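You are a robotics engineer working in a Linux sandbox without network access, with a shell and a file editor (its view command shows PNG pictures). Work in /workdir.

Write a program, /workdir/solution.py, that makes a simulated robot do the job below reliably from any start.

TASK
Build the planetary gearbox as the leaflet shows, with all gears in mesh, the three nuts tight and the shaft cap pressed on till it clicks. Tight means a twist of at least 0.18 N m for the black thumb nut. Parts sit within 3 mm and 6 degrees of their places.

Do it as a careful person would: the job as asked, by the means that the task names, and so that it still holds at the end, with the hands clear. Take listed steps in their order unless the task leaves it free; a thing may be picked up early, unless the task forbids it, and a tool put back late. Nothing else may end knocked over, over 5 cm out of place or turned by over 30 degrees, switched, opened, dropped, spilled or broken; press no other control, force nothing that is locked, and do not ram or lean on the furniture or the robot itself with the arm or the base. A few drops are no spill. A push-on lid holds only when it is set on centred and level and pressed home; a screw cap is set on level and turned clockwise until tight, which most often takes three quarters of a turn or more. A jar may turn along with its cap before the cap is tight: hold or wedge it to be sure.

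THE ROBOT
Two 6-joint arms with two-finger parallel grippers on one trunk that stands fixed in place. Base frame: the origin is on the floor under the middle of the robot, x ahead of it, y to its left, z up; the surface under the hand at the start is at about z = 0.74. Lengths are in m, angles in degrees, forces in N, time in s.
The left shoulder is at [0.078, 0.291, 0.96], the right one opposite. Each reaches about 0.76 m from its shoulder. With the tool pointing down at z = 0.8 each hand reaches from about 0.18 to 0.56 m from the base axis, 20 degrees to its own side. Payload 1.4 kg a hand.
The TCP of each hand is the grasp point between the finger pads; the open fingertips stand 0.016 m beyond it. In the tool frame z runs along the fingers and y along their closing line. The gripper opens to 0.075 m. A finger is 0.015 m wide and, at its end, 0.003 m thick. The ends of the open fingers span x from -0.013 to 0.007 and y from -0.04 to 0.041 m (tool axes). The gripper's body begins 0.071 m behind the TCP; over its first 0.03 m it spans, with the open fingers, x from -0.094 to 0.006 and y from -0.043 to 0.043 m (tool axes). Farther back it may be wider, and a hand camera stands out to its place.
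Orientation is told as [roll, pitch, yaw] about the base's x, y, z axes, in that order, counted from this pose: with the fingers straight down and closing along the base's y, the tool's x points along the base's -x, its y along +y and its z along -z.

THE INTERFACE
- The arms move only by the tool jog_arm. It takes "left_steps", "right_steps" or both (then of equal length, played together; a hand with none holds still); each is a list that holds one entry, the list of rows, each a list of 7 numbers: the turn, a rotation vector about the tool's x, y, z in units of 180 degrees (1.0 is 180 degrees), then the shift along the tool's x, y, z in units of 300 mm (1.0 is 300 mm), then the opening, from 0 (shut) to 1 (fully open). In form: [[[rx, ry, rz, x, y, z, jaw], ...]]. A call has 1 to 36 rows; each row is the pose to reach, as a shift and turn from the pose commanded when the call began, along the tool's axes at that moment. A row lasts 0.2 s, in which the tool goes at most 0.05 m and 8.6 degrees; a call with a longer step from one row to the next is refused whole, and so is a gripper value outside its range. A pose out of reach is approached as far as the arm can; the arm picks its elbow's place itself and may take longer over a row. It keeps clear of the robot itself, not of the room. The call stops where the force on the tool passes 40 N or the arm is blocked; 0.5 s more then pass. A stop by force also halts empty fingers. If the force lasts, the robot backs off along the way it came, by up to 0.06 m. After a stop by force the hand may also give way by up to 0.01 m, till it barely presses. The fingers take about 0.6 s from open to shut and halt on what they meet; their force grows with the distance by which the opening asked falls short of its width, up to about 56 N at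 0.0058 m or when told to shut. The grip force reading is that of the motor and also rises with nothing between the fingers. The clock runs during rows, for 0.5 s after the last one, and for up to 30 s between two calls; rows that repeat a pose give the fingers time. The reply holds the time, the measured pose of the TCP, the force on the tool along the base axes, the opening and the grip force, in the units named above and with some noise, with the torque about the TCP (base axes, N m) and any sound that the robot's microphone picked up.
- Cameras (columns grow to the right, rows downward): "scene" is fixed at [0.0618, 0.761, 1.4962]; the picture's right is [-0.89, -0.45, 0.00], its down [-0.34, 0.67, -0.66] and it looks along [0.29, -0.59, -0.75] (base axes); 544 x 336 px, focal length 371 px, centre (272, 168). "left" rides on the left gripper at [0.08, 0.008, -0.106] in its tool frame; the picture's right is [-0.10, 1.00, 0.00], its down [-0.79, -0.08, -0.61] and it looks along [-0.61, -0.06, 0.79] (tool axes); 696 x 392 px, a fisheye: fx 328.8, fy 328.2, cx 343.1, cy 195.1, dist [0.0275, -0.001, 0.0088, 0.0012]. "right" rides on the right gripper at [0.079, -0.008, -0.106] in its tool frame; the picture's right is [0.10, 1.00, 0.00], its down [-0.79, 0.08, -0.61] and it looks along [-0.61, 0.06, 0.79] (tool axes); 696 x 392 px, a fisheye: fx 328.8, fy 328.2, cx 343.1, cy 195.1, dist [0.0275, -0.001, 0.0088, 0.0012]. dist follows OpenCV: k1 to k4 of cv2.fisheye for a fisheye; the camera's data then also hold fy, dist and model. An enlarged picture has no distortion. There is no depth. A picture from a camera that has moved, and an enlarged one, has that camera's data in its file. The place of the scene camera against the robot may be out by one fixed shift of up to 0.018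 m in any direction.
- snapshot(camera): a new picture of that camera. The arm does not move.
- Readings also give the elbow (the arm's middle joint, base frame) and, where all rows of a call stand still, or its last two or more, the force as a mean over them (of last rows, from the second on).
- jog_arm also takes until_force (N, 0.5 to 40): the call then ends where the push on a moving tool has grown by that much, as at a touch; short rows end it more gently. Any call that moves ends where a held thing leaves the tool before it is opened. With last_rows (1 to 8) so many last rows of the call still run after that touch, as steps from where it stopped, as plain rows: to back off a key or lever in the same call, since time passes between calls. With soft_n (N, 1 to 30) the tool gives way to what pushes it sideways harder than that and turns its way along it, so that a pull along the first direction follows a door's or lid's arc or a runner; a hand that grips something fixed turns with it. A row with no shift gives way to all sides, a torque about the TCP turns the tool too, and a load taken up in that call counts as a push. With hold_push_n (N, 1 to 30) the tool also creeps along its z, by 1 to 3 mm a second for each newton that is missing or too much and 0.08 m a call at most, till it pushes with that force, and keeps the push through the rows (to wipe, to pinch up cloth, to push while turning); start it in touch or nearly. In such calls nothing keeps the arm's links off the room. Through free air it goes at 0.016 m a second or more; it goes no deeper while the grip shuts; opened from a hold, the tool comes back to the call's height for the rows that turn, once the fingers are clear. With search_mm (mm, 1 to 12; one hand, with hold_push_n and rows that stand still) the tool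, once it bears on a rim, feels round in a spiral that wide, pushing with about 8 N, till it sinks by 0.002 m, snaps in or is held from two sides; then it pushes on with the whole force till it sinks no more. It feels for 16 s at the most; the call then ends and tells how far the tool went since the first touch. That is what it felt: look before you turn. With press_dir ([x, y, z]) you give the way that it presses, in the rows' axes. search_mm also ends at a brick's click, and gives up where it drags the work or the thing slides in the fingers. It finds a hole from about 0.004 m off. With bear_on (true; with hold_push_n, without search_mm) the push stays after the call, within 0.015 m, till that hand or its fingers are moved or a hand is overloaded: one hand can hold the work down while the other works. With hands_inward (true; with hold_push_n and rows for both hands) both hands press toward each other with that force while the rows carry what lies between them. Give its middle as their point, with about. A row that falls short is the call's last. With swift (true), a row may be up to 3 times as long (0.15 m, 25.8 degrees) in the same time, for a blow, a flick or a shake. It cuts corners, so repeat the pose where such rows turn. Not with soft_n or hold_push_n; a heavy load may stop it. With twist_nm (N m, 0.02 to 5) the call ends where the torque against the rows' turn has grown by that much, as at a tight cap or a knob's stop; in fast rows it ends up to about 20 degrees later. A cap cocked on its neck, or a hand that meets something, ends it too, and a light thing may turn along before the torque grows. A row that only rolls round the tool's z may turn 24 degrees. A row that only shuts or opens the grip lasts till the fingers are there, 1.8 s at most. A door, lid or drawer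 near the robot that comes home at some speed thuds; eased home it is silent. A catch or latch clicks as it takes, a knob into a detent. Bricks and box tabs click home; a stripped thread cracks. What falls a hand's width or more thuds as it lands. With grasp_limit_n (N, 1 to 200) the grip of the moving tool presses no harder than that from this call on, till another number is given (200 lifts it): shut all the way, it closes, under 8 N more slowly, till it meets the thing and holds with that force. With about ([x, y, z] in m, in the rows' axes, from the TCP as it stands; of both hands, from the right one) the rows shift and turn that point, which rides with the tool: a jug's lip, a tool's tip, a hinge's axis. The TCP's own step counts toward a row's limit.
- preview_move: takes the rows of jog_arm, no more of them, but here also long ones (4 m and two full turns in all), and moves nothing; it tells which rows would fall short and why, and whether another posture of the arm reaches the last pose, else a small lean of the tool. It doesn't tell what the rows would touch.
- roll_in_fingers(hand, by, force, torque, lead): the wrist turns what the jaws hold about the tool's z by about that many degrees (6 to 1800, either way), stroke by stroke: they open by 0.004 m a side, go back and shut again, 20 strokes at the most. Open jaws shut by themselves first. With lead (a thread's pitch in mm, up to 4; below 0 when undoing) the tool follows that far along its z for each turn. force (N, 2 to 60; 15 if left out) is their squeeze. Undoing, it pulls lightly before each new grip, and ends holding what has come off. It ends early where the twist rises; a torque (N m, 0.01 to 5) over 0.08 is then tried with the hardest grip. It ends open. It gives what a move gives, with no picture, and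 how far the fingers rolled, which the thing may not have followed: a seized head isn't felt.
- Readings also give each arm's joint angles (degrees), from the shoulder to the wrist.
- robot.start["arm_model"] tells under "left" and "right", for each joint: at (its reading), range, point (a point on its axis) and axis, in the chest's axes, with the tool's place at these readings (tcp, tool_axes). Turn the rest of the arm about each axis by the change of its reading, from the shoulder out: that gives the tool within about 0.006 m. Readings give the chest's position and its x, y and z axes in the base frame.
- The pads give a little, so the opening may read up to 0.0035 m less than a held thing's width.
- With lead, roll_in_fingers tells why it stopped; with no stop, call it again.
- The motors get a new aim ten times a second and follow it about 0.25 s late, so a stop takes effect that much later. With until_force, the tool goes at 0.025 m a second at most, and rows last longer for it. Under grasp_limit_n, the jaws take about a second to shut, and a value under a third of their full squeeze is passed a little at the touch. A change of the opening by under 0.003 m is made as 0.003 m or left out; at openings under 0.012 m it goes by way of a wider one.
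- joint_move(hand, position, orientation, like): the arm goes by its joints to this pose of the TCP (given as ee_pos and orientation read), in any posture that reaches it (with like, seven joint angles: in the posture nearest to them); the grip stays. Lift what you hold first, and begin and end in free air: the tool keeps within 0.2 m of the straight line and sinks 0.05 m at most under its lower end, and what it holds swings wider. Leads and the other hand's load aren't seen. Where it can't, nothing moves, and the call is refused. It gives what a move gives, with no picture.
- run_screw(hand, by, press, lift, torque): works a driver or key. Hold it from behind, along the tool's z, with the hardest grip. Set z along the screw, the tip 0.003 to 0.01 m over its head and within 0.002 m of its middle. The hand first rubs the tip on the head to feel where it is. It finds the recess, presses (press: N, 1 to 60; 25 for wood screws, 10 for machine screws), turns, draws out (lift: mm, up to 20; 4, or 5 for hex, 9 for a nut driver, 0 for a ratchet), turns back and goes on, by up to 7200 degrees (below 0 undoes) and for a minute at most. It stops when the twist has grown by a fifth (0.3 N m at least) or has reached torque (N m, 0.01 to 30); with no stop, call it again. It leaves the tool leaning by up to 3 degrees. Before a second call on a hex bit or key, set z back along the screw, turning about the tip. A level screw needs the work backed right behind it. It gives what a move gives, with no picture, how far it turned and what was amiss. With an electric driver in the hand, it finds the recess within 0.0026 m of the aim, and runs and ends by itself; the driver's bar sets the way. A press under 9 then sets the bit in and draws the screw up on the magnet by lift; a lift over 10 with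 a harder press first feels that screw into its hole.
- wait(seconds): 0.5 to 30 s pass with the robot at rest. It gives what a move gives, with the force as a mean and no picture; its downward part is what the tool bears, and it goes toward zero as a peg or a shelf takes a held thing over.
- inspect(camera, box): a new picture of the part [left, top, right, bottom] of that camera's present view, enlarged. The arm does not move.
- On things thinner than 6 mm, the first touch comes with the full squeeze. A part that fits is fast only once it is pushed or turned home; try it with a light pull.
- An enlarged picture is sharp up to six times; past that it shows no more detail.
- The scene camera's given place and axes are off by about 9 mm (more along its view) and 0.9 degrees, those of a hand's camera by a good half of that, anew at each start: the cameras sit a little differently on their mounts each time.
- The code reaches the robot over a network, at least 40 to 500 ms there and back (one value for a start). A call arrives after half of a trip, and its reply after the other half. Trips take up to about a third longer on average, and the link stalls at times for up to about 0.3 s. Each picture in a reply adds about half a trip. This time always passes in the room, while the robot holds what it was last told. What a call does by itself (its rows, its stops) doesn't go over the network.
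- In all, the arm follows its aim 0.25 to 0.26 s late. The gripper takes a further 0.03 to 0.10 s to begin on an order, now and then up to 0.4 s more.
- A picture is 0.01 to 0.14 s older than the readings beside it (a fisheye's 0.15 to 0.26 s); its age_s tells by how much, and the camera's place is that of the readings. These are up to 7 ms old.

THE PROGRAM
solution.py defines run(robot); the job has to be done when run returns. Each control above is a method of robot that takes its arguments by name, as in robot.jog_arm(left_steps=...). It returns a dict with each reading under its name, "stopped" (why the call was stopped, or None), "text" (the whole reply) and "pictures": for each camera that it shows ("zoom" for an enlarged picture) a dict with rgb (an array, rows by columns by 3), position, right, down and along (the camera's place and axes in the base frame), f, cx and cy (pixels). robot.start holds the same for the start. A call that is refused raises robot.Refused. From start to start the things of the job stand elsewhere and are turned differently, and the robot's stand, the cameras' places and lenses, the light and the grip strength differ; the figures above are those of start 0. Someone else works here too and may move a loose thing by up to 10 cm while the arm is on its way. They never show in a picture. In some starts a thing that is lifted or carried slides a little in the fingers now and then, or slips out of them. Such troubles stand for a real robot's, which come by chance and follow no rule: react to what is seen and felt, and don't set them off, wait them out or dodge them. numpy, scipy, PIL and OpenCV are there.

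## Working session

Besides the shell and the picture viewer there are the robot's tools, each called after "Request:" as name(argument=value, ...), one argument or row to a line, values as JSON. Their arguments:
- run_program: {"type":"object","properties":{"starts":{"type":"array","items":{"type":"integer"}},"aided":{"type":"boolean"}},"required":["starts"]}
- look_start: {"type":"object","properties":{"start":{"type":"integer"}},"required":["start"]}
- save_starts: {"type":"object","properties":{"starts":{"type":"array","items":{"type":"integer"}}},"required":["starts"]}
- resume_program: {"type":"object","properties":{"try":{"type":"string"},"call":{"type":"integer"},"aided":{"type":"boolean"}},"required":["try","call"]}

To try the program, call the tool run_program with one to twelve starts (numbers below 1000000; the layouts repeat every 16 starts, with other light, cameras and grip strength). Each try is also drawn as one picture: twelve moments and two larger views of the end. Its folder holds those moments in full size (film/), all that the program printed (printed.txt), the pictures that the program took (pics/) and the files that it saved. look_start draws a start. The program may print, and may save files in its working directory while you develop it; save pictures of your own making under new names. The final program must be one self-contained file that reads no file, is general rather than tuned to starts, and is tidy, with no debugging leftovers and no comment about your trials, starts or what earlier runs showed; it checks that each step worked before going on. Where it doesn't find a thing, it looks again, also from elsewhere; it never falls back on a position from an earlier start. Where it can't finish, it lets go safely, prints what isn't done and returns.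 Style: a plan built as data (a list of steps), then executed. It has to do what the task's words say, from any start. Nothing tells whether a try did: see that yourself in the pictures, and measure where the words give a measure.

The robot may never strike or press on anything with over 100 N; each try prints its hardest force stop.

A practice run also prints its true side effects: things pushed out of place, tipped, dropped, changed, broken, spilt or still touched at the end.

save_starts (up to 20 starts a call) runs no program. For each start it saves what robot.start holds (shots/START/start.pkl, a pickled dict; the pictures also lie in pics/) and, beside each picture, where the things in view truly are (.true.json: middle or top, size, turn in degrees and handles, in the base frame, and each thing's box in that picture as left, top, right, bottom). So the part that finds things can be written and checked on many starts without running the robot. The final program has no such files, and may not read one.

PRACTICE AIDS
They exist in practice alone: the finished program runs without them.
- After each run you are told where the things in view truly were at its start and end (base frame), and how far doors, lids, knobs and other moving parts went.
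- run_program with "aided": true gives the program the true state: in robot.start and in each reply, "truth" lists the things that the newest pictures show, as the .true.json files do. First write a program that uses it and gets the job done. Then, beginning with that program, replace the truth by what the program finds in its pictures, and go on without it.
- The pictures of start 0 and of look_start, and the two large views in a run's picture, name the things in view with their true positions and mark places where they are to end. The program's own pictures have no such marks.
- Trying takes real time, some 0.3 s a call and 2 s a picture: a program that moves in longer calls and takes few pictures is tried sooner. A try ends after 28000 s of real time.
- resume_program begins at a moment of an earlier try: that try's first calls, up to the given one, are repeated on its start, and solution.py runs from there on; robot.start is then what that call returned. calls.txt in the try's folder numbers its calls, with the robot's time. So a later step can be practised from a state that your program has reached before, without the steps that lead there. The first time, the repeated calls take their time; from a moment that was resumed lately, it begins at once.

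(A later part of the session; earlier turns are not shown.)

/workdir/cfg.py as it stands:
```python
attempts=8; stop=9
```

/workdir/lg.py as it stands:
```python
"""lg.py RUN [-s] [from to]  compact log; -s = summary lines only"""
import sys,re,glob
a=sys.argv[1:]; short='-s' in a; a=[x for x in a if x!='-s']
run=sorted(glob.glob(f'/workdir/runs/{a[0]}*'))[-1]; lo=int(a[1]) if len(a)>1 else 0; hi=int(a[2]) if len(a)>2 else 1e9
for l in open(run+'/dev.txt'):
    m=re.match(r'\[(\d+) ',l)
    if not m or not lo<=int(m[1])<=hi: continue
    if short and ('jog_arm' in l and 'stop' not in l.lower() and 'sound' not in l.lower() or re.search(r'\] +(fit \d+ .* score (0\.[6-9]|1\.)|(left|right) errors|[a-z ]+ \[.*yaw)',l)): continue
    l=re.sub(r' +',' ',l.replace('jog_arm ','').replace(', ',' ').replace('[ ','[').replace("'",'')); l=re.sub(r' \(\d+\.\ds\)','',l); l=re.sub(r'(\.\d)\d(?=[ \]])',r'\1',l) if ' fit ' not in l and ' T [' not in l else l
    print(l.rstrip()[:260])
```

```bash
cd /workdir; grep -E 'tips|TROUBLE|STEP|sits' runs/034_start25/dev.txt | cut -c1-150; python lg.py 034_start25 185 210 | grep -vE ' crept| lag |colour|errors' | cut -c1-170
```

```text
[4 3s] STEP 0 finding the parts 
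[12 20s] tips right 0.7557401255919383 [ 1.68  3.22 -2.89 -0.32  1.03 -0.01] None
[41 81s] tips left 0.8047177840955555 [-10.56  -1.21   9.81  -0.08   1.63   0.33] None
[87 178s] STEP 1 standing the base within reach 
[101 216s] STEP 2 a spacer on a post 
[119 260s] sits spacer [ 0.12 -0.16  0.06  0.01  0.    0.  ]
[119 260s] STEP 3 a spacer on a post 
[138 302s] sits spacer [ 0.3  -0.04  0.01  0.01  0.    0.  ]
[138 302s] STEP 4 a spacer on a post 
[153 340s] sits spacer [ 0.31  0.   -0.   -0.    0.01 -0.  ]
[153 340s] STEP 5 the red carrier on the shaft 
[168 377s] sits red carrier [-0.28  0.12 -0.03  0.02 -0.02  0.  ]
[168 377s] STEP 6 the lower ring gear 
[185 419s] sits ring [-0.19 -0.24  0.01 -0.04 -0.    0.  ]
[185 419s] STEP 7 a lower planet 
[206 473s] sits planet [-0.02 -0.22 -0.02 -0.03 -0.02  0.  ]
[206 473s] STEP 8 a lower planet 
[229 525s] sits planet [-0.11 -0.17 -0.08  0.04  0.02  0.  ]
[185 419s] fit 125 l base score 0.82 n 885 d [-0.12 0.19 0.24 0. -0.01 -0.12] at [325.17 12.68 739.38] yaw -17.9
[185 419s] fit 126 l ring score 0.88 n 956 d [-0.25 -0.32 0.01 -0.06 -0. 0.07] at [324.86 12.34 763.15] yaw -17.8
[185 419s] sits ring [-0.1 -0.2 0.0 -0.0 -0. 0. ]
[185 419s] STEP 7 a lower planet
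[186 423s] left 9 [325.8 -2.4 906.1] [-1.4 3.2 -51.1] F [-3.8 3.6 -0.4] T [-0.03 -0.04 0.01] gap 13.9 0.1
[187 423s] fit 127 l red carrier score 0.74 n 715 d [-0.14 1.04 0.03 0.14 0.01 0.06] at [324.34 13.26 753.19] yaw 42.3
[187 423s] WAY (right 10 31) cost 0.7 None
[188 432s] left 16 [278.6 442.1 964.7] [-0.5 -1.3 26.0] F [-2.2 -2.0 -3.1] T [0.01 -0.02 0.04] gap 13.9 0.1
[189 438s] right 25 [359.6 -227.6 804.2] [-1.7 -11.2 91.3] F [-0.9 0.3 1.1] T [0.0 0.0 0.0] gap 31.4 0.0
[190 438s] fit 128 r planet score 0.77 n 550 d [0.65 0.05 -0.6 0.11 0.07 -0.02] at [354.34 -228.33 742.09] yaw -3.2
[191 442s] right 8 {until_force: 30} [359.2 -227.4 771.3] [-1.7 -11.2 91.3] F [0.1 0.8 1.4] T [-0.01 0.03 -0.01] gap 31.4 0.0
[192 443s] right 1 [359. -226.9 770.9] [-1.3 -11.0 91.3] F [-2.9 -0.8 2.0] T [0.02 -0.03 0.05] gap 14.5 51.6
[193 446s] right 12 [358.6 -227.2 890. ] [-1.2 -11.0 91.3] F [0.4 -0.9 -1.8] T [0.0 0.03 -0.03] gap 14.5 52.2
[194 449s] right 11 [350.2 32.6 891.8] [1.2 -10.9 46.4] F [-2.6 -2.8 -0.3] T [0.03 0.01 0.0] gap 14.5 51.9
[195 449s] fit 129 r base score 0.78 n 1344 d [0.57 0.85 0.07 0.07 0.04 0.09] at [325.8 13.46 739.26] yaw -17.8
[195 449s] fit 130 r red carrier score 0.61 n 618 d [-0.02 0.07 0.26 0.15 -0.06 -0.02] at [325.12 13.15 753.37] yaw 42.3
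[195 449s] fit 131 r red carrier score 0.62 n 618 d [-0.02 0.07 0.26 0.14 -0.06 -0.02] at [325.12 13.15 753.37] yaw 42.3
[195 449s] fit 132 r planet score 0.76 n 379 d [-0.41 0.58 -0.35 0.52 -0.38 0.33] at [346.1 32.17 860.83] yaw -47.4
[195 449s] miss [-0.1 -2.0 65.1 0.2 -0.0 0.5]
[196 455s] right 11 [352.4 34.7 826.7] [1.2 -10.8 46.0] F [-2.9 -2.8 1.2] T [-0.01 0.03 0.0] gap 14.5 52.0
[197 455s] fit 133 r base score 0.75 n 1327 d [0.26 -0.23 0.09 0.07 0.01 -0.04] at [325.47 12.72 739.2 ] yaw -17.8
[197 455s] fit 134 r red carrier score 0.64 n 618 d [-0.03 0.01 0.05 0.05 -0.04 -0.04] at [325.18 13. 753.16] yaw 42.2
[197 455s] fit 135 r red carrier score 0.64 n 618 d [-0.03 0.01 0.05 0.05 -0.04 -0.04] at [325.18 13. 753.16] yaw 42.2
[197 455s] fit 136 r planet score 0.78 n 262 d [-0.03 -0.34 0.29 0.02 0.05 0.06] at [347.66 33.18 796.68] yaw -47.7
[197 455s] miss [0.0 0.2 0.5 0.1 -0. 0.2]
[198 455s] fit 137 r base score 0.75 n 1329 d [0.02 0.01 0.06 0.04 0.01 0.01] at [325.37 12.91 739.14] yaw -17.8
[198 455s] fit 138 r red carrier score 0.62 n 618 d [-0.03 0.01 0.11 0.04 -0.03 0.05] at [325.2 13.02 753.16] yaw 42.3
[198 455s] fit 139 r red carrier score 0.62 n 618 d [-0.03 0.01 0.11 0.04 -0.03 0.05] at [325.2 13.02 753.16] yaw 42.3
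[198 455s] fit 140 r planet score 0.77 n 265 d [-0.01 -0.08 0.07 0.05 0.03 0.06] at [347.75 33.18 796.7 ] yaw -47.7
[198 455s] miss [0.1 0.1 10.7 0.1 -0. 0.2]
[199 461s] right 6 [352.1 35.1 816.6] [1.3 -10.8 45.7] F [0.3 0.6 0.6] T [0.02 0.01 0.01] gap 14.5 51.9
[200 461s] fit 141 r base score 0.79 n 1325 d [-0.38 0.25 0.05 0.03 0. 0.01] at [325.09 13.27 739.11] yaw -17.7
[200 461s] fit 142 r red carrier score 0.64 n 584 d [-0.19 0.04 0.06 0.03 -0.07 -0.01] at [324.96 13.1 753.08] yaw 42.3
[200 461s] fit 143 r red carrier score 0.64 n 584 d [-0.19 0.04 0.06 0.03 -0.07 -0.01] at [324.96 13.1 753.08] yaw 42.3
[200 461s] fit 144 r planet score 0.75 n 258 d [-0. -0. -0.02 0.06 -0.04 0.03] at [347.6 33.21 786.48] yaw -48.0
[200 461s] miss [0.2 0.1 0.5 0.1 -0.0 -0.0]
[201 465s] right 9 {until_force: 28} [352.7 35.7 803. ] [1.3 -10.8 45.6] F [-0.4 -0.1 2.1] T [-0.03 0.03 0.02] gap 14.5 51.9
[201 465s] lower 10.0 [-0.1 0.3 0.2 0.1 0. -0.1]
[202 465s] fit 145 r base score 0.80 n 1337 d [0.47 0.09 -0.02 -0.03 0.01 -0. ] at [325.7 12.98 739.01] yaw -17.8
[202 465s] fit 146 r red carrier score 0.66 n 546 d [0.25 -0.05 0.17 0.01 0.24 -0.08] at [325.51 13.32 753.16] yaw 42.2
[202 465s] fit 147 r red carrier score 0.66 n 546 d [0.25 -0.05 0.16 0.01 0.24 -0.08] at [325.51 13.32 753.16] yaw 42.2
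[202 465s] fit 148 r planet score 0.79 n 255 d [-0.05 0.14 0.03 0.16 -0.07 -0. ] at [348.02 33.52 772.96] yaw -48.1
[202 465s] entered [0.1 0.0 0.1 0.3 -0.0 -0.0]
[203 469s] right 3 {until_force: 28} [353. 35.2 799.3] [1.3 -10.6 45.5] F [-3.6 -2.5 -0.3] T [0.0 -0.02 0.0] gap 14.5 51.6
[203 469s] lower 5.930583535661238 [0.0 -0.3 0.9 0.1 -0.0 -0.1]
[204 470s] right 1 [353.4 35.4 798.6] [1.3 -10.5 45.5] F [-2.9 -3.0 1.4] T [0.02 0.01 -0.01] gap 24.4 0.0
[205 473s] right 10 [353.4 33.5 892.3] [1.3 -10.6 45.5] F [-1.0 -0.8 -0.4] T [-0.02 -0.02 0.0] gap 24.4 0.1
[206 473s] fit 149 r base score 0.76 n 1258 d [0.17 0.59 0.52 0.13 -0.07 -0.06] at [325.9 13.66 739.56] yaw -17.8
[206 473s] fit 150 r red carrier score 0.59 n 468 d [0.26 -0.03 0.16 0.04 0.15 -0.19] at [325.69 13.53 753.18] yaw 42.0
[206 473s] fit 151 r red carrier score 0.59 n 468 d [0.26 -0.03 0.16 0.04 0.15 -0.2 ] at [325.69 13.52 753.19] yaw 42.0
[206 473s] fit 152 r planet score 0.63 n 402 d [-0.03 -0.24 -0.12 -0.15 -0.12 0.38] at [347.72 33.43 762.91] yaw -47.9
[206 473s] fit 153 r planet score 0.66 n 395 d [0.04 -0.35 -0.58 -1.75 -0.6 0.17] at [347.68 33.3 762.44] yaw -48.1
[206 473s] sits planet [-0.0 -0.2 -0.0 -0.0 -0.0 0. ]
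[206 473s] STEP 8 a lower planet
[207 477s] right 6 [320. 15.6 903.1] [1.2 -1.2 53.4] F [0.9 1.6 0.8] T [-0.04 0.02 -0.01] gap 24.4 0.0
[208 477s] fit 154 r red carrier score 0.59 n 561 d [0.03 1.18 0.24 0.07 0.09 0.11] at [324.8 14.38 753.32] yaw 42.1
[208 477s] fit 155 r red carrier score 0.60 n 561 d [0.03 1.18 0.23 0.08 0.1 0.15] at [324.8 14.39 753.32] yaw 42.2
[208 477s] WAY (right 10 31) cost 0.0 None
[209 486s] right 16 [360.5 -155.2 803. ] [-1.7 -11.3 104.5] F [0.3 0.5 1.6] T [-0.05 0.0 0.01] gap 30.4 0.0
```

```bash
cd /workdir; echo "attempts=8" > cfg.py; free -g | head -2; nproc; df -h /workdir | tail -1
```

```text
               total        used        free      shared  buff/cache   available
Mem:               3           0           2           0           0           3
2
/dev/vda        252G  6.4G   75G   8% /
```

Request:
run_program(
  starts=[48,49,50,51,54,55,56,57,58,61,62,63],
)

```text
start 48: the program ran to its end; ended at 1593 s after 664 calls; force stops 0; side effects: none; picture: runs/035_start48/film.png
truly, at the start (base frame, m): gearbox base middle [0.459, 0.153, 0.795], turned -80.0 degrees; red planet carrier middle [0.341, 0.321, 0.758], turned -81.0 degrees; yellow planet carrier middle [0.511, 0.327, 0.767], turned -106.0 degrees; ring gear middle [0.36, 0.48, 0.758], turned -119.0 degrees; planet gear middle [0.337, -0.01, 0.753], turned -90.0 degrees; planet gear middle [0.337, -0.078, 0.753], turned -73.0 degrees; planet gear middle [0.337, -0.146, 0.753], turned -56.0 degrees; ring gear middle [0.509, 0.492, 0.758], turned -91.0 degrees; planet gear middle [0.405, -0.014, 0.753], turned -81.0 degrees; planet gear middle [0.405, -0.082, 0.753], turned -64.0 degrees; planet gear middle [0.405, -0.15, 0.753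], turned -47.0 degrees; sun gear middle [0.34, -0.22, 0.767], turned -90.0 degrees; gearbox bridge middle [0.512, -0.185, 0.748], turned -82.0 degrees; crank handle middle [0.551, -0.074, 0.76], turned -148.0 degrees; white spacer middle [0.404, 0.389, 0.749], turned -91.0 degrees; white spacer middle [0.425, 0.341, 0.749], turned -91.0 degrees
truly, at the end (base frame, m): gearbox base middle [0.377, 0.156, 0.795], turned -88.0 degrees; red planet carrier middle [0.382, 0.15, 0.768], turned 44.0 degrees; yellow planet carrier middle [0.371, 0.161, 0.787], turned -130.0 degrees; ring gear middle [0.373, 0.149, 0.778], turned 151.0 degrees; planet gear middle [0.398, 0.134, 0.773], turned -52.0 degrees; planet gear middle [0.385, 0.185, 0.773], turned 66.0 degrees; planet gear middle [0.405, 0.166, 0.801], turned 54.0 degrees; ring gear middle [0.373, 0.149, 0.806], turned 151.0 degrees; planet gear middle [0.348, 0.149, 0.773], turned -24.0 degrees; planet gear middle [0.372, 0.126, 0.801], turned -67.0 degrees; planet gear middle [0.354, 0.175, 0.801], turned -38.0 degrees; sun gear middle [0.377, 0.156, 0.815], turned -133.0 degrees; gearbox bridge middle [0.393, 0.156, 0.824], turned -89.0 degrees; crank handle middle [0.367, 0.143, 0.844], turned -132.0 degrees; white spacer middle [0.439, 0.157, 0.759], turned -74.0 degrees; white spacer middle [0.348, 0.101, 0.759], turned -98.0 degrees
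steps done 26 of 26 cpu 328

start 49: the program ran to its end; ended at 1970 s after 918 calls; force stops 0; side effects: none; picture: runs/035_start49/film.png
truly, at the start (base frame, m): gearbox base middle [0.427, 0.047, 0.795], turned -104.0 degrees; red planet carrier middle [0.292, 0.272, 0.758], turned -84.0 degrees; yellow planet carrier middle [0.462, 0.268, 0.767], turned -109.0 degrees; ring gear middle [0.32, 0.43, 0.758], turned -122.0 degrees; planet gear middle [0.287, -0.11, 0.753], turned -90.0 degrees; planet gear middle [0.287, -0.178, 0.753], turned -73.0 degrees; planet gear middle [0.287, -0.246, 0.753], turned -56.0 degrees; ring gear middle [0.47, 0.433, 0.758], turned -94.0 degrees; planet gear middle [0.355, -0.114, 0.753], turned -81.0 degrees; planet gear middle [0.355, -0.182, 0.753], turned -64.0 degrees; planet gear middle [0.355, -0.25, 0.753], turned -47.0 degrees; sun gear middle [0.29, -0.32, 0.767], turned -90.0 degrees; gearbox bridge middle [0.462, -0.285, 0.748], turned -82.0 degrees; crank handle middle [0.515, -0.128, 0.76], turned 121.0 degrees; white spacer middle [0.359, 0.337, 0.749], turned -94.0 degrees; white spacer middle [0.377, 0.287, 0.749], turned -94.0 degrees
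truly, at the end (base frame, m): gearbox base middle [0.322, 0.051, 0.795], turned -105.0 degrees; red planet carrier middle [0.326, 0.046, 0.768], turned 38.0 degrees; yellow planet carrier middle [0.32, 0.059, 0.787], turned -164.0 degrees; ring gear middle [0.32, 0.059, 0.806], turned 15.0 degrees; planet gear middle [0.292, 0.047, 0.773], turned -119.0 degrees; planet gear middle [0.314, 0.08, 0.801], turned -76.0 degrees; planet gear middle [0.301, 0.03, 0.801], turned -106.0 degrees; ring gear middle [0.33, 0.049, 0.778], turned -105.0 degrees; planet gear middle [0.351, 0.045, 0.801], turned -16.0 degrees; planet gear middle [0.34, 0.028, 0.773], turned 151.0 degrees; planet gear middle [0.333, 0.08, 0.773], turned 89.0 degrees; sun gear middle [0.322, 0.051, 0.815], turned 49.0 degrees; gearbox bridge middle [0.318, 0.066, 0.824], turned 15.0 degrees; crank handle middle [0.305, 0.054, 0.844], turned 169.0 degrees; white spacer middle [0.306, 0.111, 0.759], turned -86.0 degrees; white spacer middle [0.382, 0.036, 0.759], turned -55.0 degrees
211 a lower planet : the planet doesn't sit in its seat
359 a lower planet : the planet doesn't slide on
steps done 26 of 26 cpu 421

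start 50: the program ran to its end; ended at 2264 s after 1033 calls; force stops 0; side effects: none; picture: runs/035_start50/film.png
truly, at the start (base frame, m): gearbox base middle [0.342, 0.106, 0.795], turned 15.0 degrees; red planet carrier middle [0.258, 0.319, 0.758], turned -80.0 degrees; yellow planet carrier middle [0.428, 0.326, 0.767], turned -105.0 degrees; ring gear middle [0.276, 0.479, 0.758], turned -118.0 degrees; planet gear middle [0.237, -0.06, 0.753], turned -90.0 degrees; planet gear middle [0.237, -0.128, 0.753], turned -73.0 degrees; planet gear middle [0.237, -0.196, 0.753], turned -56.0 degrees; ring gear middle [0.426, 0.491, 0.758], turned -90.0 degrees; planet gear middle [0.305, -0.064, 0.753], turned -81.0 degrees; planet gear middle [0.305, -0.132, 0.753], turned -64.0 degrees; planet gear middle [0.305, -0.2, 0.753], turned -47.0 degrees; sun gear middle [0.24, -0.27, 0.767], turned -90.0 degrees; gearbox bridge middle [0.412, -0.235, 0.748], turned -82.0 degrees; crank handle middle [0.44, -0.076, 0.76], turned -70.0 degrees; white spacer middle [0.321, 0.388, 0.749], turned -90.0 degrees; white spacer middle [0.342, 0.34, 0.749], turned -90.0 degrees
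truly, at the end (base frame, m): gearbox base middle [0.34, 0.116, 0.795], turned 7.0 degrees; red planet carrier middle [0.343, 0.109, 0.768], turned 18.0 degrees; yellow planet carrier middle [0.347, 0.119, 0.787], turned 111.0 degrees; ring gear middle [0.334, 0.111, 0.806], turned 127.0 degrees; planet gear middle [0.317, 0.134, 0.801], turned -51.0 degrees; planet gear middle [0.336, 0.086, 0.801], turned -82.0 degrees; ring gear middle [0.348, 0.112, 0.778], turned -113.0 degrees; planet gear middle [0.311, 0.122, 0.773], turned -15.0 degrees; planet gear middle [0.361, 0.138, 0.773], turned 44.0 degrees; planet gear middle [0.368, 0.126, 0.801], turned 37.0 degrees; sun gear middle [0.34, 0.116, 0.815], turned 63.0 degrees; gearbox bridge middle [0.339, 0.131, 0.824], turned 7.0 degrees; crank handle middle [0.332, 0.102, 0.844], turned -118.0 degrees; white spacer middle [0.333, 0.177, 0.759], turned -145.0 degrees; black thumb nut middle [0.397, 0.091, 0.835], turned -169.0 degrees; black thumb nut middle [0.333, 0.177, 0.835], turned -168.0 degrees
397 a lower planet : the planet isn't seen where it was
steps done 26 of 26 cpu 364

start 51: the program ran to its end; ended at 1701 s after 708 calls; force stops 0; side effects: none; picture: runs/035_start51/film.png
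truly, at the start (base frame, m): gearbox base middle [0.381, 0.172, 0.795], turned -8.0 degrees; red planet carrier middle [0.299, 0.358, 0.758], turned -81.0 degrees; yellow planet carrier middle [0.469, 0.365, 0.767], turned -106.0 degrees; ring gear middle [0.318, 0.517, 0.758], turned -119.0 degrees; planet gear middle [0.287, -0.01, 0.753], turned -90.0 degrees; planet gear middle [0.287, -0.078, 0.753], turned -73.0 degrees; planet gear middle [0.287, -0.146, 0.753], turned -56.0 degrees; ring gear middle [0.467, 0.53, 0.758], turned -91.0 degrees; planet gear middle [0.355, -0.014, 0.753], turned -81.0 degrees; planet gear middle [0.355, -0.082, 0.753], turned -64.0 degrees; planet gear middle [0.355, -0.15, 0.753], turned -47.0 degrees; sun gear middle [0.29, -0.22, 0.767], turned -90.0 degrees; gearbox bridge middle [0.462, -0.185, 0.748], turned -82.0 degrees; crank handle middle [0.489, -0.03, 0.76], turned -68.0 degrees; white spacer middle [0.362, 0.427, 0.749], turned -91.0 degrees; white spacer middle [0.384, 0.379, 0.749], turned -91.0 degrees
truly, at the end (base frame, m): gearbox base middle [0.349, 0.18, 0.795], turned -30.0 degrees; red planet carrier middle [0.347, 0.172, 0.768], turned -17.0 degrees; yellow planet carrier middle [0.356, 0.182, 0.787], turned 112.0 degrees; ring gear middle [0.341, 0.18, 0.778], turned 89.0 degrees; planet gear middle [0.34, 0.151, 0.773], turned -118.0 degrees; planet gear middle [0.378, 0.186, 0.773], turned 34.0 degrees; planet gear middle [0.345, 0.15, 0.801], turned -76.0 degrees; ring gear middle [0.353, 0.173, 0.806], turned -151.0 degrees; planet gear middle [0.326, 0.198, 0.801], turned -16.0 degrees; planet gear middle [0.377, 0.191, 0.801], turned 45.0 degrees; sun gear middle [0.349, 0.179, 0.815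], turned -121.0 degrees; gearbox bridge middle [0.357, 0.193, 0.824], turned -31.0 degrees; crank handle middle [0.357, 0.165, 0.844], turned -61.0 degrees; white spacer middle [0.38, 0.233, 0.759], turned -165.0 degrees; white spacer middle [0.38, 0.126, 0.759], turned 120.0 degrees; black thumb nut middle [0.38, 0.126, 0.835], turned -175.0 degrees
163 the lower ring gear : the ring isn't seen where it was
steps done 26 of 26 cpu 339

start 54: the program ran to its end; ended at 2135 s after 798 calls; force stops 0; side effects: none; picture: runs/035_start54/film.png
truly, at the start (base frame, m): gearbox base middle [0.482, 0.09, 0.795], turned 8.0 degrees; red planet carrier middle [0.405, 0.331, 0.758], turned -88.0 degrees; yellow planet carrier middle [0.574, 0.316, 0.767], turned -113.0 degrees; ring gear middle [0.444, 0.487, 0.758], turned -126.0 degrees; planet gear middle [0.387, -0.06, 0.753], turned -90.0 degrees; planet gear middle [0.387, -0.128, 0.753], turned -73.0 degrees; planet gear middle [0.387, -0.196, 0.753], turned -56.0 degrees; ring gear middle [0.594, 0.48, 0.758], turned -98.0 degrees; planet gear middle [0.455, -0.064, 0.753], turned -81.0 degrees; planet gear middle [0.455, -0.132, 0.753], turned -64.0 degrees; planet gear middle [0.455, -0.2, 0.753], turned -47.0 degrees; sun gear middle [0.39, -0.27, 0.767], turned -90.0 degrees; gearbox bridge middle [0.562, -0.235, 0.748], turned -82.0 degrees; crank handle middle [0.605, -0.093, 0.76], turned 51.0 degrees; white spacer middle [0.476, 0.391, 0.749], turned -98.0 degrees; white spacer middle [0.491, 0.341, 0.749], turned -98.0 degrees
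truly, at the end (base frame, m): gearbox base middle [0.424, 0.105, 0.795], turned 21.0 degrees; red planet carrier middle [0.417, 0.106, 0.768], turned -99.0 degrees; yellow planet carrier middle [0.422, 0.112, 0.787], turned -159.0 degrees; ring gear middle [0.419, 0.099, 0.778], turned 142.0 degrees; planet gear middle [0.435, 0.077, 0.773], turned -98.0 degrees; planet gear middle [0.443, 0.128, 0.773], turned 84.0 degrees; ring gear middle [0.419, 0.099, 0.806], turned 142.0 degrees; planet gear middle [0.395, 0.109, 0.773], turned -69.0 degrees; planet gear middle [0.454, 0.1, 0.801], turned -6.0 degrees; planet gear middle [0.405, 0.082, 0.801], turned -127.0 degrees; gearbox bridge middle [0.418, 0.119, 0.824], turned 22.0 degrees; crank handle middle [0.428, 0.121, 0.844], turned 77.0 degrees; white spacer middle [0.485, 0.095, 0.759], turned -20.0 degrees; white spacer middle [0.402, 0.163, 0.759], turned -34.0 degrees; black thumb nut middle [0.385, 0.056, 0.835], turned -125.0 degrees; black thumb nut middle [0.485, 0.095, 0.835], turned -148.0 degrees
301 the yellow carrier : the yellow carrier isn't seen where it was
767 the cap on the shaft : there is no way to bring the cap to its seat
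771 the cap on the shaft : there is no way to bring the cap to its seat
775 the cap on the shaft : there is no way to bring the cap to its seat
780 the cap on the shaft : there is no way to bring the cap to its seat
784 the cap on the shaft : there is no way to bring the cap to its seat
788 the cap on the shaft : there is no way to bring the cap to its seat
792 the cap on the shaft : there is no way to bring the cap to its seat
796 the cap on the shaft : there is no way to bring the cap to its seat
steps done 24 of 26 cpu 481

start 55: the program ran to its end; ended at 1945 s after 750 calls; force stops 0; side effects: none; picture: runs/035_start55/film.png
truly, at the start (base frame, m): gearbox base middle [0.487, 0.207, 0.795], turned -95.0 degrees; red planet carrier middle [0.33, 0.434, 0.758], turned -90.0 degrees; yellow planet carrier middle [0.499, 0.414, 0.767], turned -115.0 degrees; ring gear middle [0.374, 0.589, 0.758], turned -128.0 degrees; planet gear middle [0.33, 0.037, 0.753], turned -90.0 degrees; planet gear middle [0.33, -0.031, 0.753], turned -73.0 degrees; planet gear middle [0.329, -0.099, 0.753], turned -56.0 degrees; ring gear middle [0.523, 0.577, 0.758], turned -100.0 degrees; planet gear middle [0.398, 0.033, 0.753], turned -81.0 degrees; planet gear middle [0.398, -0.035, 0.753], turned -64.0 degrees; planet gear middle [0.397, -0.103, 0.753], turned -47.0 degrees; sun gear middle [0.332, -0.173, 0.767], turned -90.0 degrees; gearbox bridge middle [0.505, -0.139, 0.748], turned -82.0 degrees; crank handle middle [0.558, -0.01, 0.76], turned 49.0 degrees; white spacer middle [0.403, 0.492, 0.749], turned -100.0 degrees; white spacer middle [0.417, 0.441, 0.749], turned -100.0 degrees
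truly, at the end (base frame, m): gearbox base middle [0.363, 0.212, 0.795], turned -76.0 degrees; red planet carrier middle [0.355, 0.21, 0.768], turned -77.0 degrees; yellow planet carrier middle [0.36, 0.205, 0.787], turned -19.0 degrees; ring gear middle [0.37, 0.214, 0.778], turned -76.0 degrees; planet gear middle [0.333, 0.205, 0.773], turned 14.0 degrees; planet gear middle [0.371, 0.241, 0.773], turned -76.0 degrees; planet gear middle [0.353, 0.183, 0.801], turned -71.0 degrees; ring gear middle [0.36, 0.204, 0.806], turned 164.0 degrees; planet gear middle [0.383, 0.19, 0.773], turned -45.0 degrees; planet gear middle [0.343, 0.235, 0.801], turned -40.0 degrees; planet gear middle [0.392, 0.217, 0.801], turned 19.0 degrees; sun gear middle [0.363, 0.212, 0.815], turned 32.0 degrees; gearbox bridge middle [0.378, 0.216, 0.824], turned -76.0 degrees; crank handle middle [0.364, 0.195, 0.844], turned -87.0 degrees; white spacer middle [0.32, 0.257, 0.759], turned 151.0 degrees; white spacer middle [0.423, 0.227, 0.759], turned -48.0 degrees
174 the red carrier on the shaft : the red carrier isn't seen in the hand
203 the lower ring gear : the ring has slipped from the fingers
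steps done 26 of 26 cpu 506

start 56: the program ran to its end; ended at 1593 s after 705 calls; force stops 0; side effects: none; picture: runs/035_start56/film.png
truly, at the start (base frame, m): gearbox base middle [0.365, 0.061, 0.795], turned 93.0 degrees; red planet carrier middle [0.307, 0.234, 0.758], turned -79.0 degrees; yellow planet carrier middle [0.477, 0.246, 0.767], turned -104.0 degrees; ring gear middle [0.321, 0.393, 0.758], turned -117.0 degrees; planet gear middle [0.304, -0.107, 0.753], turned -100.0 degrees; planet gear middle [0.292, -0.174, 0.753], turned -83.0 degrees; planet gear middle [0.28, -0.241, 0.753], turned -66.0 degrees; ring gear middle [0.47, 0.411, 0.758], turned -89.0 degrees; planet gear middle [0.37, -0.123, 0.753], turned -91.0 degrees; planet gear middle [0.358, -0.19, 0.753], turned -74.0 degrees; planet gear middle [0.346, -0.257, 0.753], turned -57.0 degrees; sun gear middle [0.27, -0.315, 0.767], turned -100.0 degrees; gearbox bridge middle [0.445, -0.311, 0.748], turned -92.0 degrees; crank handle middle [0.517, -0.207, 0.76], turned 122.0 degrees; white spacer middle [0.368, 0.304, 0.749], turned -89.0 degrees; white spacer middle [0.391, 0.257, 0.749], turned -89.0 degrees
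truly, at the end (base frame, m): gearbox base middle [0.349, 0.071, 0.795], turned 78.0 degrees; red planet carrier middle [0.348, 0.078, 0.768], turned -175.0 degrees; yellow planet carrier middle [0.345, 0.077, 0.787], turned -152.0 degrees; ring gear middle [0.341, 0.073, 0.806], turned 79.0 degrees; planet gear middle [0.324, 0.053, 0.773], turned -166.0 degrees; planet gear middle [0.345, 0.1, 0.773], turned -105.0 degrees; planet gear middle [0.332, 0.045, 0.801], turned -120.0 degrees; ring gear middle [0.351, 0.063, 0.778], turned -161.0 degrees; planet gear middle [0.376, 0.059, 0.773], turned 135.0 degrees; planet gear middle [0.378, 0.07, 0.801], turned -178.0 degrees; planet gear middle [0.335, 0.097, 0.801], turned -29.0 degrees; sun gear middle [0.349, 0.071, 0.815], turned -155.0 degrees; gearbox bridge middle [0.359, 0.083, 0.824], turned -41.0 degrees; crank handle middle [0.335, 0.08, 0.844], turned 145.0 degrees; white spacer middle [0.288, 0.084, 0.759], turned -178.0 degrees; white spacer middle [0.39, 0.117, 0.759], turned 45.0 degrees
steps done 26 of 26 cpu 270

start 57: the program ran to its end; ended at 1764 s after 747 calls; force stops 0; side effects: none; picture: runs/035_start57/film.png
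truly, at the start (base frame, m): gearbox base middle [0.469, 0.001, 0.795], turned -103.0 degrees; red planet carrier middle [0.294, 0.225, 0.758], turned -87.0 degrees; yellow planet carrier middle [0.464, 0.214, 0.767], turned -112.0 degrees; ring gear middle [0.33, 0.381, 0.758], turned -125.0 degrees; planet gear middle [0.287, -0.16, 0.753], turned -90.0 degrees; planet gear middle [0.287, -0.228, 0.753], turned -73.0 degrees; planet gear middle [0.287, -0.296, 0.753], turned -56.0 degrees; ring gear middle [0.48, 0.378, 0.758], turned -97.0 degrees; planet gear middle [0.355, -0.164, 0.753], turned -81.0 degrees; planet gear middle [0.355, -0.232, 0.753], turned -64.0 degrees; planet gear middle [0.355, -0.3, 0.753], turned -47.0 degrees; sun gear middle [0.29, -0.37, 0.767], turned -90.0 degrees; gearbox bridge middle [0.462, -0.335, 0.748], turned -82.0 degrees; crank handle middle [0.502, -0.179, 0.76], turned -94.0 degrees; white spacer middle [0.364, 0.287, 0.749], turned -97.0 degrees; white spacer middle [0.381, 0.236, 0.749], turned -97.0 degrees
truly, at the end (base frame, m): gearbox base middle [0.347, 0.009, 0.795], turned -112.0 degrees; red planet carrier middle [0.349, 0.002, 0.768], turned 19.0 degrees; yellow planet carrier middle [0.353, 0.012, 0.787], turned 117.0 degrees; ring gear middle [0.346, 0.017, 0.806], turned 7.0 degrees; planet gear middle [0.373, 0.022, 0.801], turned -3.0 degrees; planet gear middle [0.345, -0.021, 0.801], turned 88.0 degrees; planet gear middle [0.322, 0.025, 0.801], turned -4.0 degrees; ring gear middle [0.354, 0.006, 0.778], turned -113.0 degrees; planet gear middle [0.357, -0.019, 0.773], turned 132.0 degrees; planet gear middle [0.366, 0.032, 0.773], turned -107.0 degrees; sun gear middle [0.347, 0.009, 0.815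], turned -3.0 degrees; gearbox bridge middle [0.345, 0.024, 0.824], turned 7.0 degrees; crank handle middle [0.337, -0.005, 0.844], turned -123.0 degrees; white spacer middle [0.339, 0.071, 0.759], turned 26.0 degrees; white spacer middle [0.404, -0.015, 0.759], turned -64.0 degrees; white spacer middle [0.297, -0.029, 0.759], turned -119.0 degrees
196 a lower planet : the planet doesn't lie as it did
steps done 26 of 26 cpu 348

start 58: the program ran to its end; ended at 1771 s after 749 calls; force stops 0; side effects: none; picture: runs/035_start58/film.png
truly, at the start (base frame, m): gearbox base middle [0.529, 0.043, 0.795], turned -97.0 degrees; red planet carrier middle [0.406, 0.23, 0.758], turned -78.0 degrees; yellow planet carrier middle [0.576, 0.244, 0.767], turned -103.0 degrees; ring gear middle [0.419, 0.39, 0.758], turned -116.0 degrees; planet gear middle [0.387, -0.11, 0.753], turned -90.0 degrees; planet gear middle [0.387, -0.178, 0.753], turned -73.0 degrees; planet gear middle [0.387, -0.246, 0.753], turned -56.0 degrees; ring gear middle [0.567, 0.409, 0.758], turned -88.0 degrees; planet gear middle [0.455, -0.114, 0.753], turned -81.0 degrees; planet gear middle [0.455, -0.182, 0.753], turned -64.0 degrees; planet gear middle [0.455, -0.25, 0.753], turned -47.0 degrees; sun gear middle [0.39, -0.32, 0.767], turned -90.0 degrees; gearbox bridge middle [0.562, -0.285, 0.748], turned -82.0 degrees; crank handle middle [0.602, -0.129, 0.76], turned -94.0 degrees; white spacer middle [0.466, 0.302, 0.749], turned -88.0 degrees; white spacer middle [0.49, 0.254, 0.749], turned -88.0 degrees
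truly, at the end (base frame, m): gearbox base middle [0.425, 0.038, 0.795], turned -120.0 degrees; red planet carrier middle [0.419, 0.042, 0.768], turned -120.0 degrees; yellow planet carrier middle [0.426, 0.046, 0.787], turned 178.0 degrees; ring gear middle [0.432, 0.035, 0.778], turned -120.0 degrees; planet gear middle [0.451, 0.053, 0.773], turned -179.0 degrees; planet gear middle [0.45, 0.023, 0.801], turned 155.0 degrees; planet gear middle [0.399, 0.025, 0.801], turned -117.0 degrees; ring gear middle [0.418, 0.035, 0.806], turned 120.0 degrees; planet gear middle [0.425, 0.009, 0.773], turned -89.0 degrees; planet gear middle [0.399, 0.054, 0.773], turned -180.0 degrees; sun gear middle [0.425, 0.039, 0.815], turned -8.0 degrees; gearbox bridge middle [0.425, 0.055, 0.824], turned 0.0 degrees; crank handle middle [0.415, 0.026, 0.844], turned -128.0 degrees; white spacer middle [0.371, 0.007, 0.759], turned -98.0 degrees; white spacer middle [0.426, 0.1, 0.759], turned -110.0 degrees; white spacer middle [0.48, 0.007, 0.759], turned -49.0 degrees
steps done 26 of 26 cpu 363

start 61: the program ran to its end; ended at 2016 s after 820 calls; force stops 0; side effects: none; picture: runs/035_start61/film.png
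truly, at the start (base frame, m): gearbox base middle [0.441, 0.083, 0.795], turned 0.0 degrees; red planet carrier middle [0.338, 0.303, 0.758], turned -82.0 degrees; yellow planet carrier middle [0.509, 0.307, 0.767], turned -107.0 degrees; ring gear middle [0.36, 0.462, 0.758], turned -120.0 degrees; planet gear middle [0.337, -0.06, 0.753], turned -90.0 degrees; planet gear middle [0.337, -0.128, 0.753], turned -73.0 degrees; planet gear middle [0.337, -0.196, 0.753], turned -56.0 degrees; ring gear middle [0.509, 0.472, 0.758], turned -92.0 degrees; planet gear middle [0.405, -0.064, 0.753], turned -81.0 degrees; planet gear middle [0.405, -0.132, 0.753], turned -64.0 degrees; planet gear middle [0.405, -0.2, 0.753], turned -47.0 degrees; sun gear middle [0.34, -0.27, 0.767], turned -90.0 degrees; gearbox bridge middle [0.512, -0.235, 0.748], turned -82.0 degrees; crank handle middle [0.546, -0.098, 0.76], turned -35.0 degrees; white spacer middle [0.402, 0.371, 0.749], turned -92.0 degrees; white spacer middle [0.423, 0.322, 0.749], turned -92.0 degrees
truly, at the end (base frame, m): gearbox base middle [0.399, 0.073, 0.795], turned -41.0 degrees; red planet carrier middle [0.395, 0.067, 0.768], turned -28.0 degrees; yellow planet carrier middle [0.406, 0.075, 0.787], turned 99.0 degrees; ring gear middle [0.404, 0.08, 0.806], turned -41.0 degrees; planet gear middle [0.429, 0.075, 0.773], turned -6.0 degrees; planet gear middle [0.388, 0.046, 0.801], turned -140.0 degrees; planet gear middle [0.428, 0.078, 0.801], turned -140.0 degrees; ring gear middle [0.401, 0.066, 0.778], turned -161.0 degrees; planet gear middle [0.383, 0.099, 0.773], turned 144.0 degrees; planet gear middle [0.38, 0.097, 0.801], turned 159.0 degrees; sun gear middle [0.399, 0.073, 0.815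], turned 128.0 degrees; gearbox bridge middle [0.409, 0.085, 0.824], turned -41.0 degrees; crank handle middle [0.405, 0.089, 0.844], turned 68.0 degrees; white spacer middle [0.439, 0.12, 0.759], turned -141.0 degrees; white spacer middle [0.419, 0.015, 0.759], turned -82.0 degrees; white spacer middle [0.337, 0.084, 0.759], turned -134.0 degrees
216 a lower planet : the grip on the planet missed
351 an upper planet : the planet isn't seen where it was
737 tightening a nut : the gearbox isn't seen where it was
steps done 26 of 26 cpu 541

start 62: the program ran to its end; ended at 1930 s after 727 calls; force stops 0; side effects: none; picture: runs/035_start62/film.png
truly, at the start (base frame, m): gearbox base middle [0.396, 0.097, 0.795], turned -85.0 degrees; red planet carrier middle [0.281, 0.307, 0.758], turned -89.0 degrees; yellow planet carrier middle [0.451, 0.289, 0.767], turned -114.0 degrees; ring gear middle [0.323, 0.462, 0.758], turned -127.0 degrees; planet gear middle [0.279, -0.063, 0.753], turned -89.0 degrees; planet gear middle [0.28, -0.131, 0.753], turned -72.0 degrees; planet gear middle [0.282, -0.199, 0.753], turned -55.0 degrees; ring gear middle [0.472, 0.453, 0.758], turned -99.0 degrees; planet gear middle [0.347, -0.066, 0.753], turned -80.0 degrees; planet gear middle [0.349, -0.134, 0.753], turned -63.0 degrees; planet gear middle [0.35, -0.202, 0.753], turned -46.0 degrees; sun gear middle [0.287, -0.273, 0.767], turned -89.0 degrees; gearbox bridge middle [0.458, -0.234, 0.748], turned -81.0 degrees; crank handle middle [0.494, -0.078, 0.76], turned -93.0 degrees; white spacer middle [0.353, 0.366, 0.749], turned -99.0 degrees; white spacer middle [0.368, 0.315, 0.749], turned -99.0 degrees
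truly, at the end (base frame, m): gearbox base middle [0.337, 0.103, 0.795], turned -105.0 degrees; red planet carrier middle [0.33, 0.107, 0.768], turned -119.0 degrees; yellow planet carrier middle [0.33, 0.104, 0.787], turned -100.0 degrees; ring gear middle [0.335, 0.111, 0.806], turned 15.0 degrees; planet gear middle [0.363, 0.119, 0.773], turned 13.0 degrees; planet gear middle [0.338, 0.074, 0.773], turned -108.0 degrees; planet gear middle [0.308, 0.109, 0.801], turned 5.0 degrees; ring gear middle [0.345, 0.101, 0.778], turned -105.0 degrees; planet gear middle [0.311, 0.118, 0.773], turned -48.0 degrees; planet gear middle [0.356, 0.126, 0.801], turned 36.0 degrees; planet gear middle [0.347, 0.075, 0.801], turned -24.0 degrees; sun gear middle [0.337, 0.103, 0.815], turned -145.0 degrees; gearbox bridge middle [0.333, 0.118, 0.824], turned 15.0 degrees; crank handle middle [0.339, 0.086, 0.844], turned -85.0 degrees; white spacer middle [0.293, 0.059, 0.759], turned 92.0 degrees; white spacer middle [0.397, 0.087, 0.759], turned -32.0 degrees
steps done 26 of 26 cpu 292

start 63: the program ran to its end; ended at 979 s after 420 calls; force stops 0; side effects: none; picture: runs/035_start63/film.png
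truly, at the start (base frame, m): gearbox base middle [0.419, 0.213, 0.795], turned 82.0 degrees; red planet carrier middle [0.354, 0.374, 0.758], turned -80.0 degrees; yellow planet carrier middle [0.524, 0.382, 0.767], turned -105.0 degrees; ring gear middle [0.371, 0.533, 0.758], turned -118.0 degrees; planet gear middle [0.337, 0.04, 0.753], turned -90.0 degrees; planet gear middle [0.337, -0.028, 0.753], turned -73.0 degrees; planet gear middle [0.337, -0.096, 0.753], turned -56.0 degrees; ring gear middle [0.52, 0.547, 0.758], turned -90.0 degrees; planet gear middle [0.405, 0.036, 0.753], turned -81.0 degrees; planet gear middle [0.405, -0.032, 0.753], turned -64.0 degrees; planet gear middle [0.405, -0.1, 0.753], turned -47.0 degrees; sun gear middle [0.34, -0.17, 0.767], turned -90.0 degrees; gearbox bridge middle [0.512, -0.135, 0.748], turned -82.0 degrees; crank handle middle [0.547, 0.013, 0.76], turned -4.0 degrees; white spacer middle [0.416, 0.443, 0.749], turned -90.0 degrees; white spacer middle [0.438, 0.395, 0.749], turned -90.0 degrees
truly, at the end (base frame, m): gearbox base middle [0.374, 0.212, 0.795], turned 104.0 degrees; red planet carrier middle [0.368, 0.216, 0.768], turned -134.0 degrees; yellow planet carrier middle [0.366, 0.209, 0.787], turned -70.0 degrees; ring gear middle [0.379, 0.206, 0.778], turned -136.0 degrees; planet gear middle [0.352, 0.232, 0.773], turned -48.0 degrees; planet gear middle [0.402, 0.22, 0.773], turned 12.0 degrees; planet gear middle [0.378, 0.241, 0.801], turned 93.0 degrees; ring gear middle [0.379, 0.206, 0.806], turned -136.0 degrees; planet gear middle [0.366, 0.182, 0.773], turned 40.0 degrees; planet gear middle [0.396, 0.193, 0.801], turned -28.0 degrees; planet gear middle [0.345, 0.201, 0.801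], turned 32.0 degrees; sun gear middle [0.374, 0.212, 0.815], turned 8.0 degrees; gearbox bridge middle [0.378, 0.226, 0.824], turned -16.0 degrees; crank handle middle [0.547, 0.013, 0.76], turned -4.0 degrees; white spacer middle [0.314, 0.196, 0.759], turned -166.0 degrees; white spacer middle [0.417, 0.168, 0.759], turned -86.0 degrees
382 tightening a nut : the gearbox isn't seen where it was
387 tightening a nut : the gearbox isn't seen where it was
392 tightening a nut : the gearbox isn't seen where it was
397 tightening a nut : the gearbox isn't seen where it was
402 tightening a nut : the gearbox isn't seen where it was
407 tightening a nut : the gearbox isn't seen where it was
412 tightening a nut : the gearbox isn't seen where it was
417 tightening a nut : the gearbox isn't seen where it was
steps done 18 of 26 cpu 288
```

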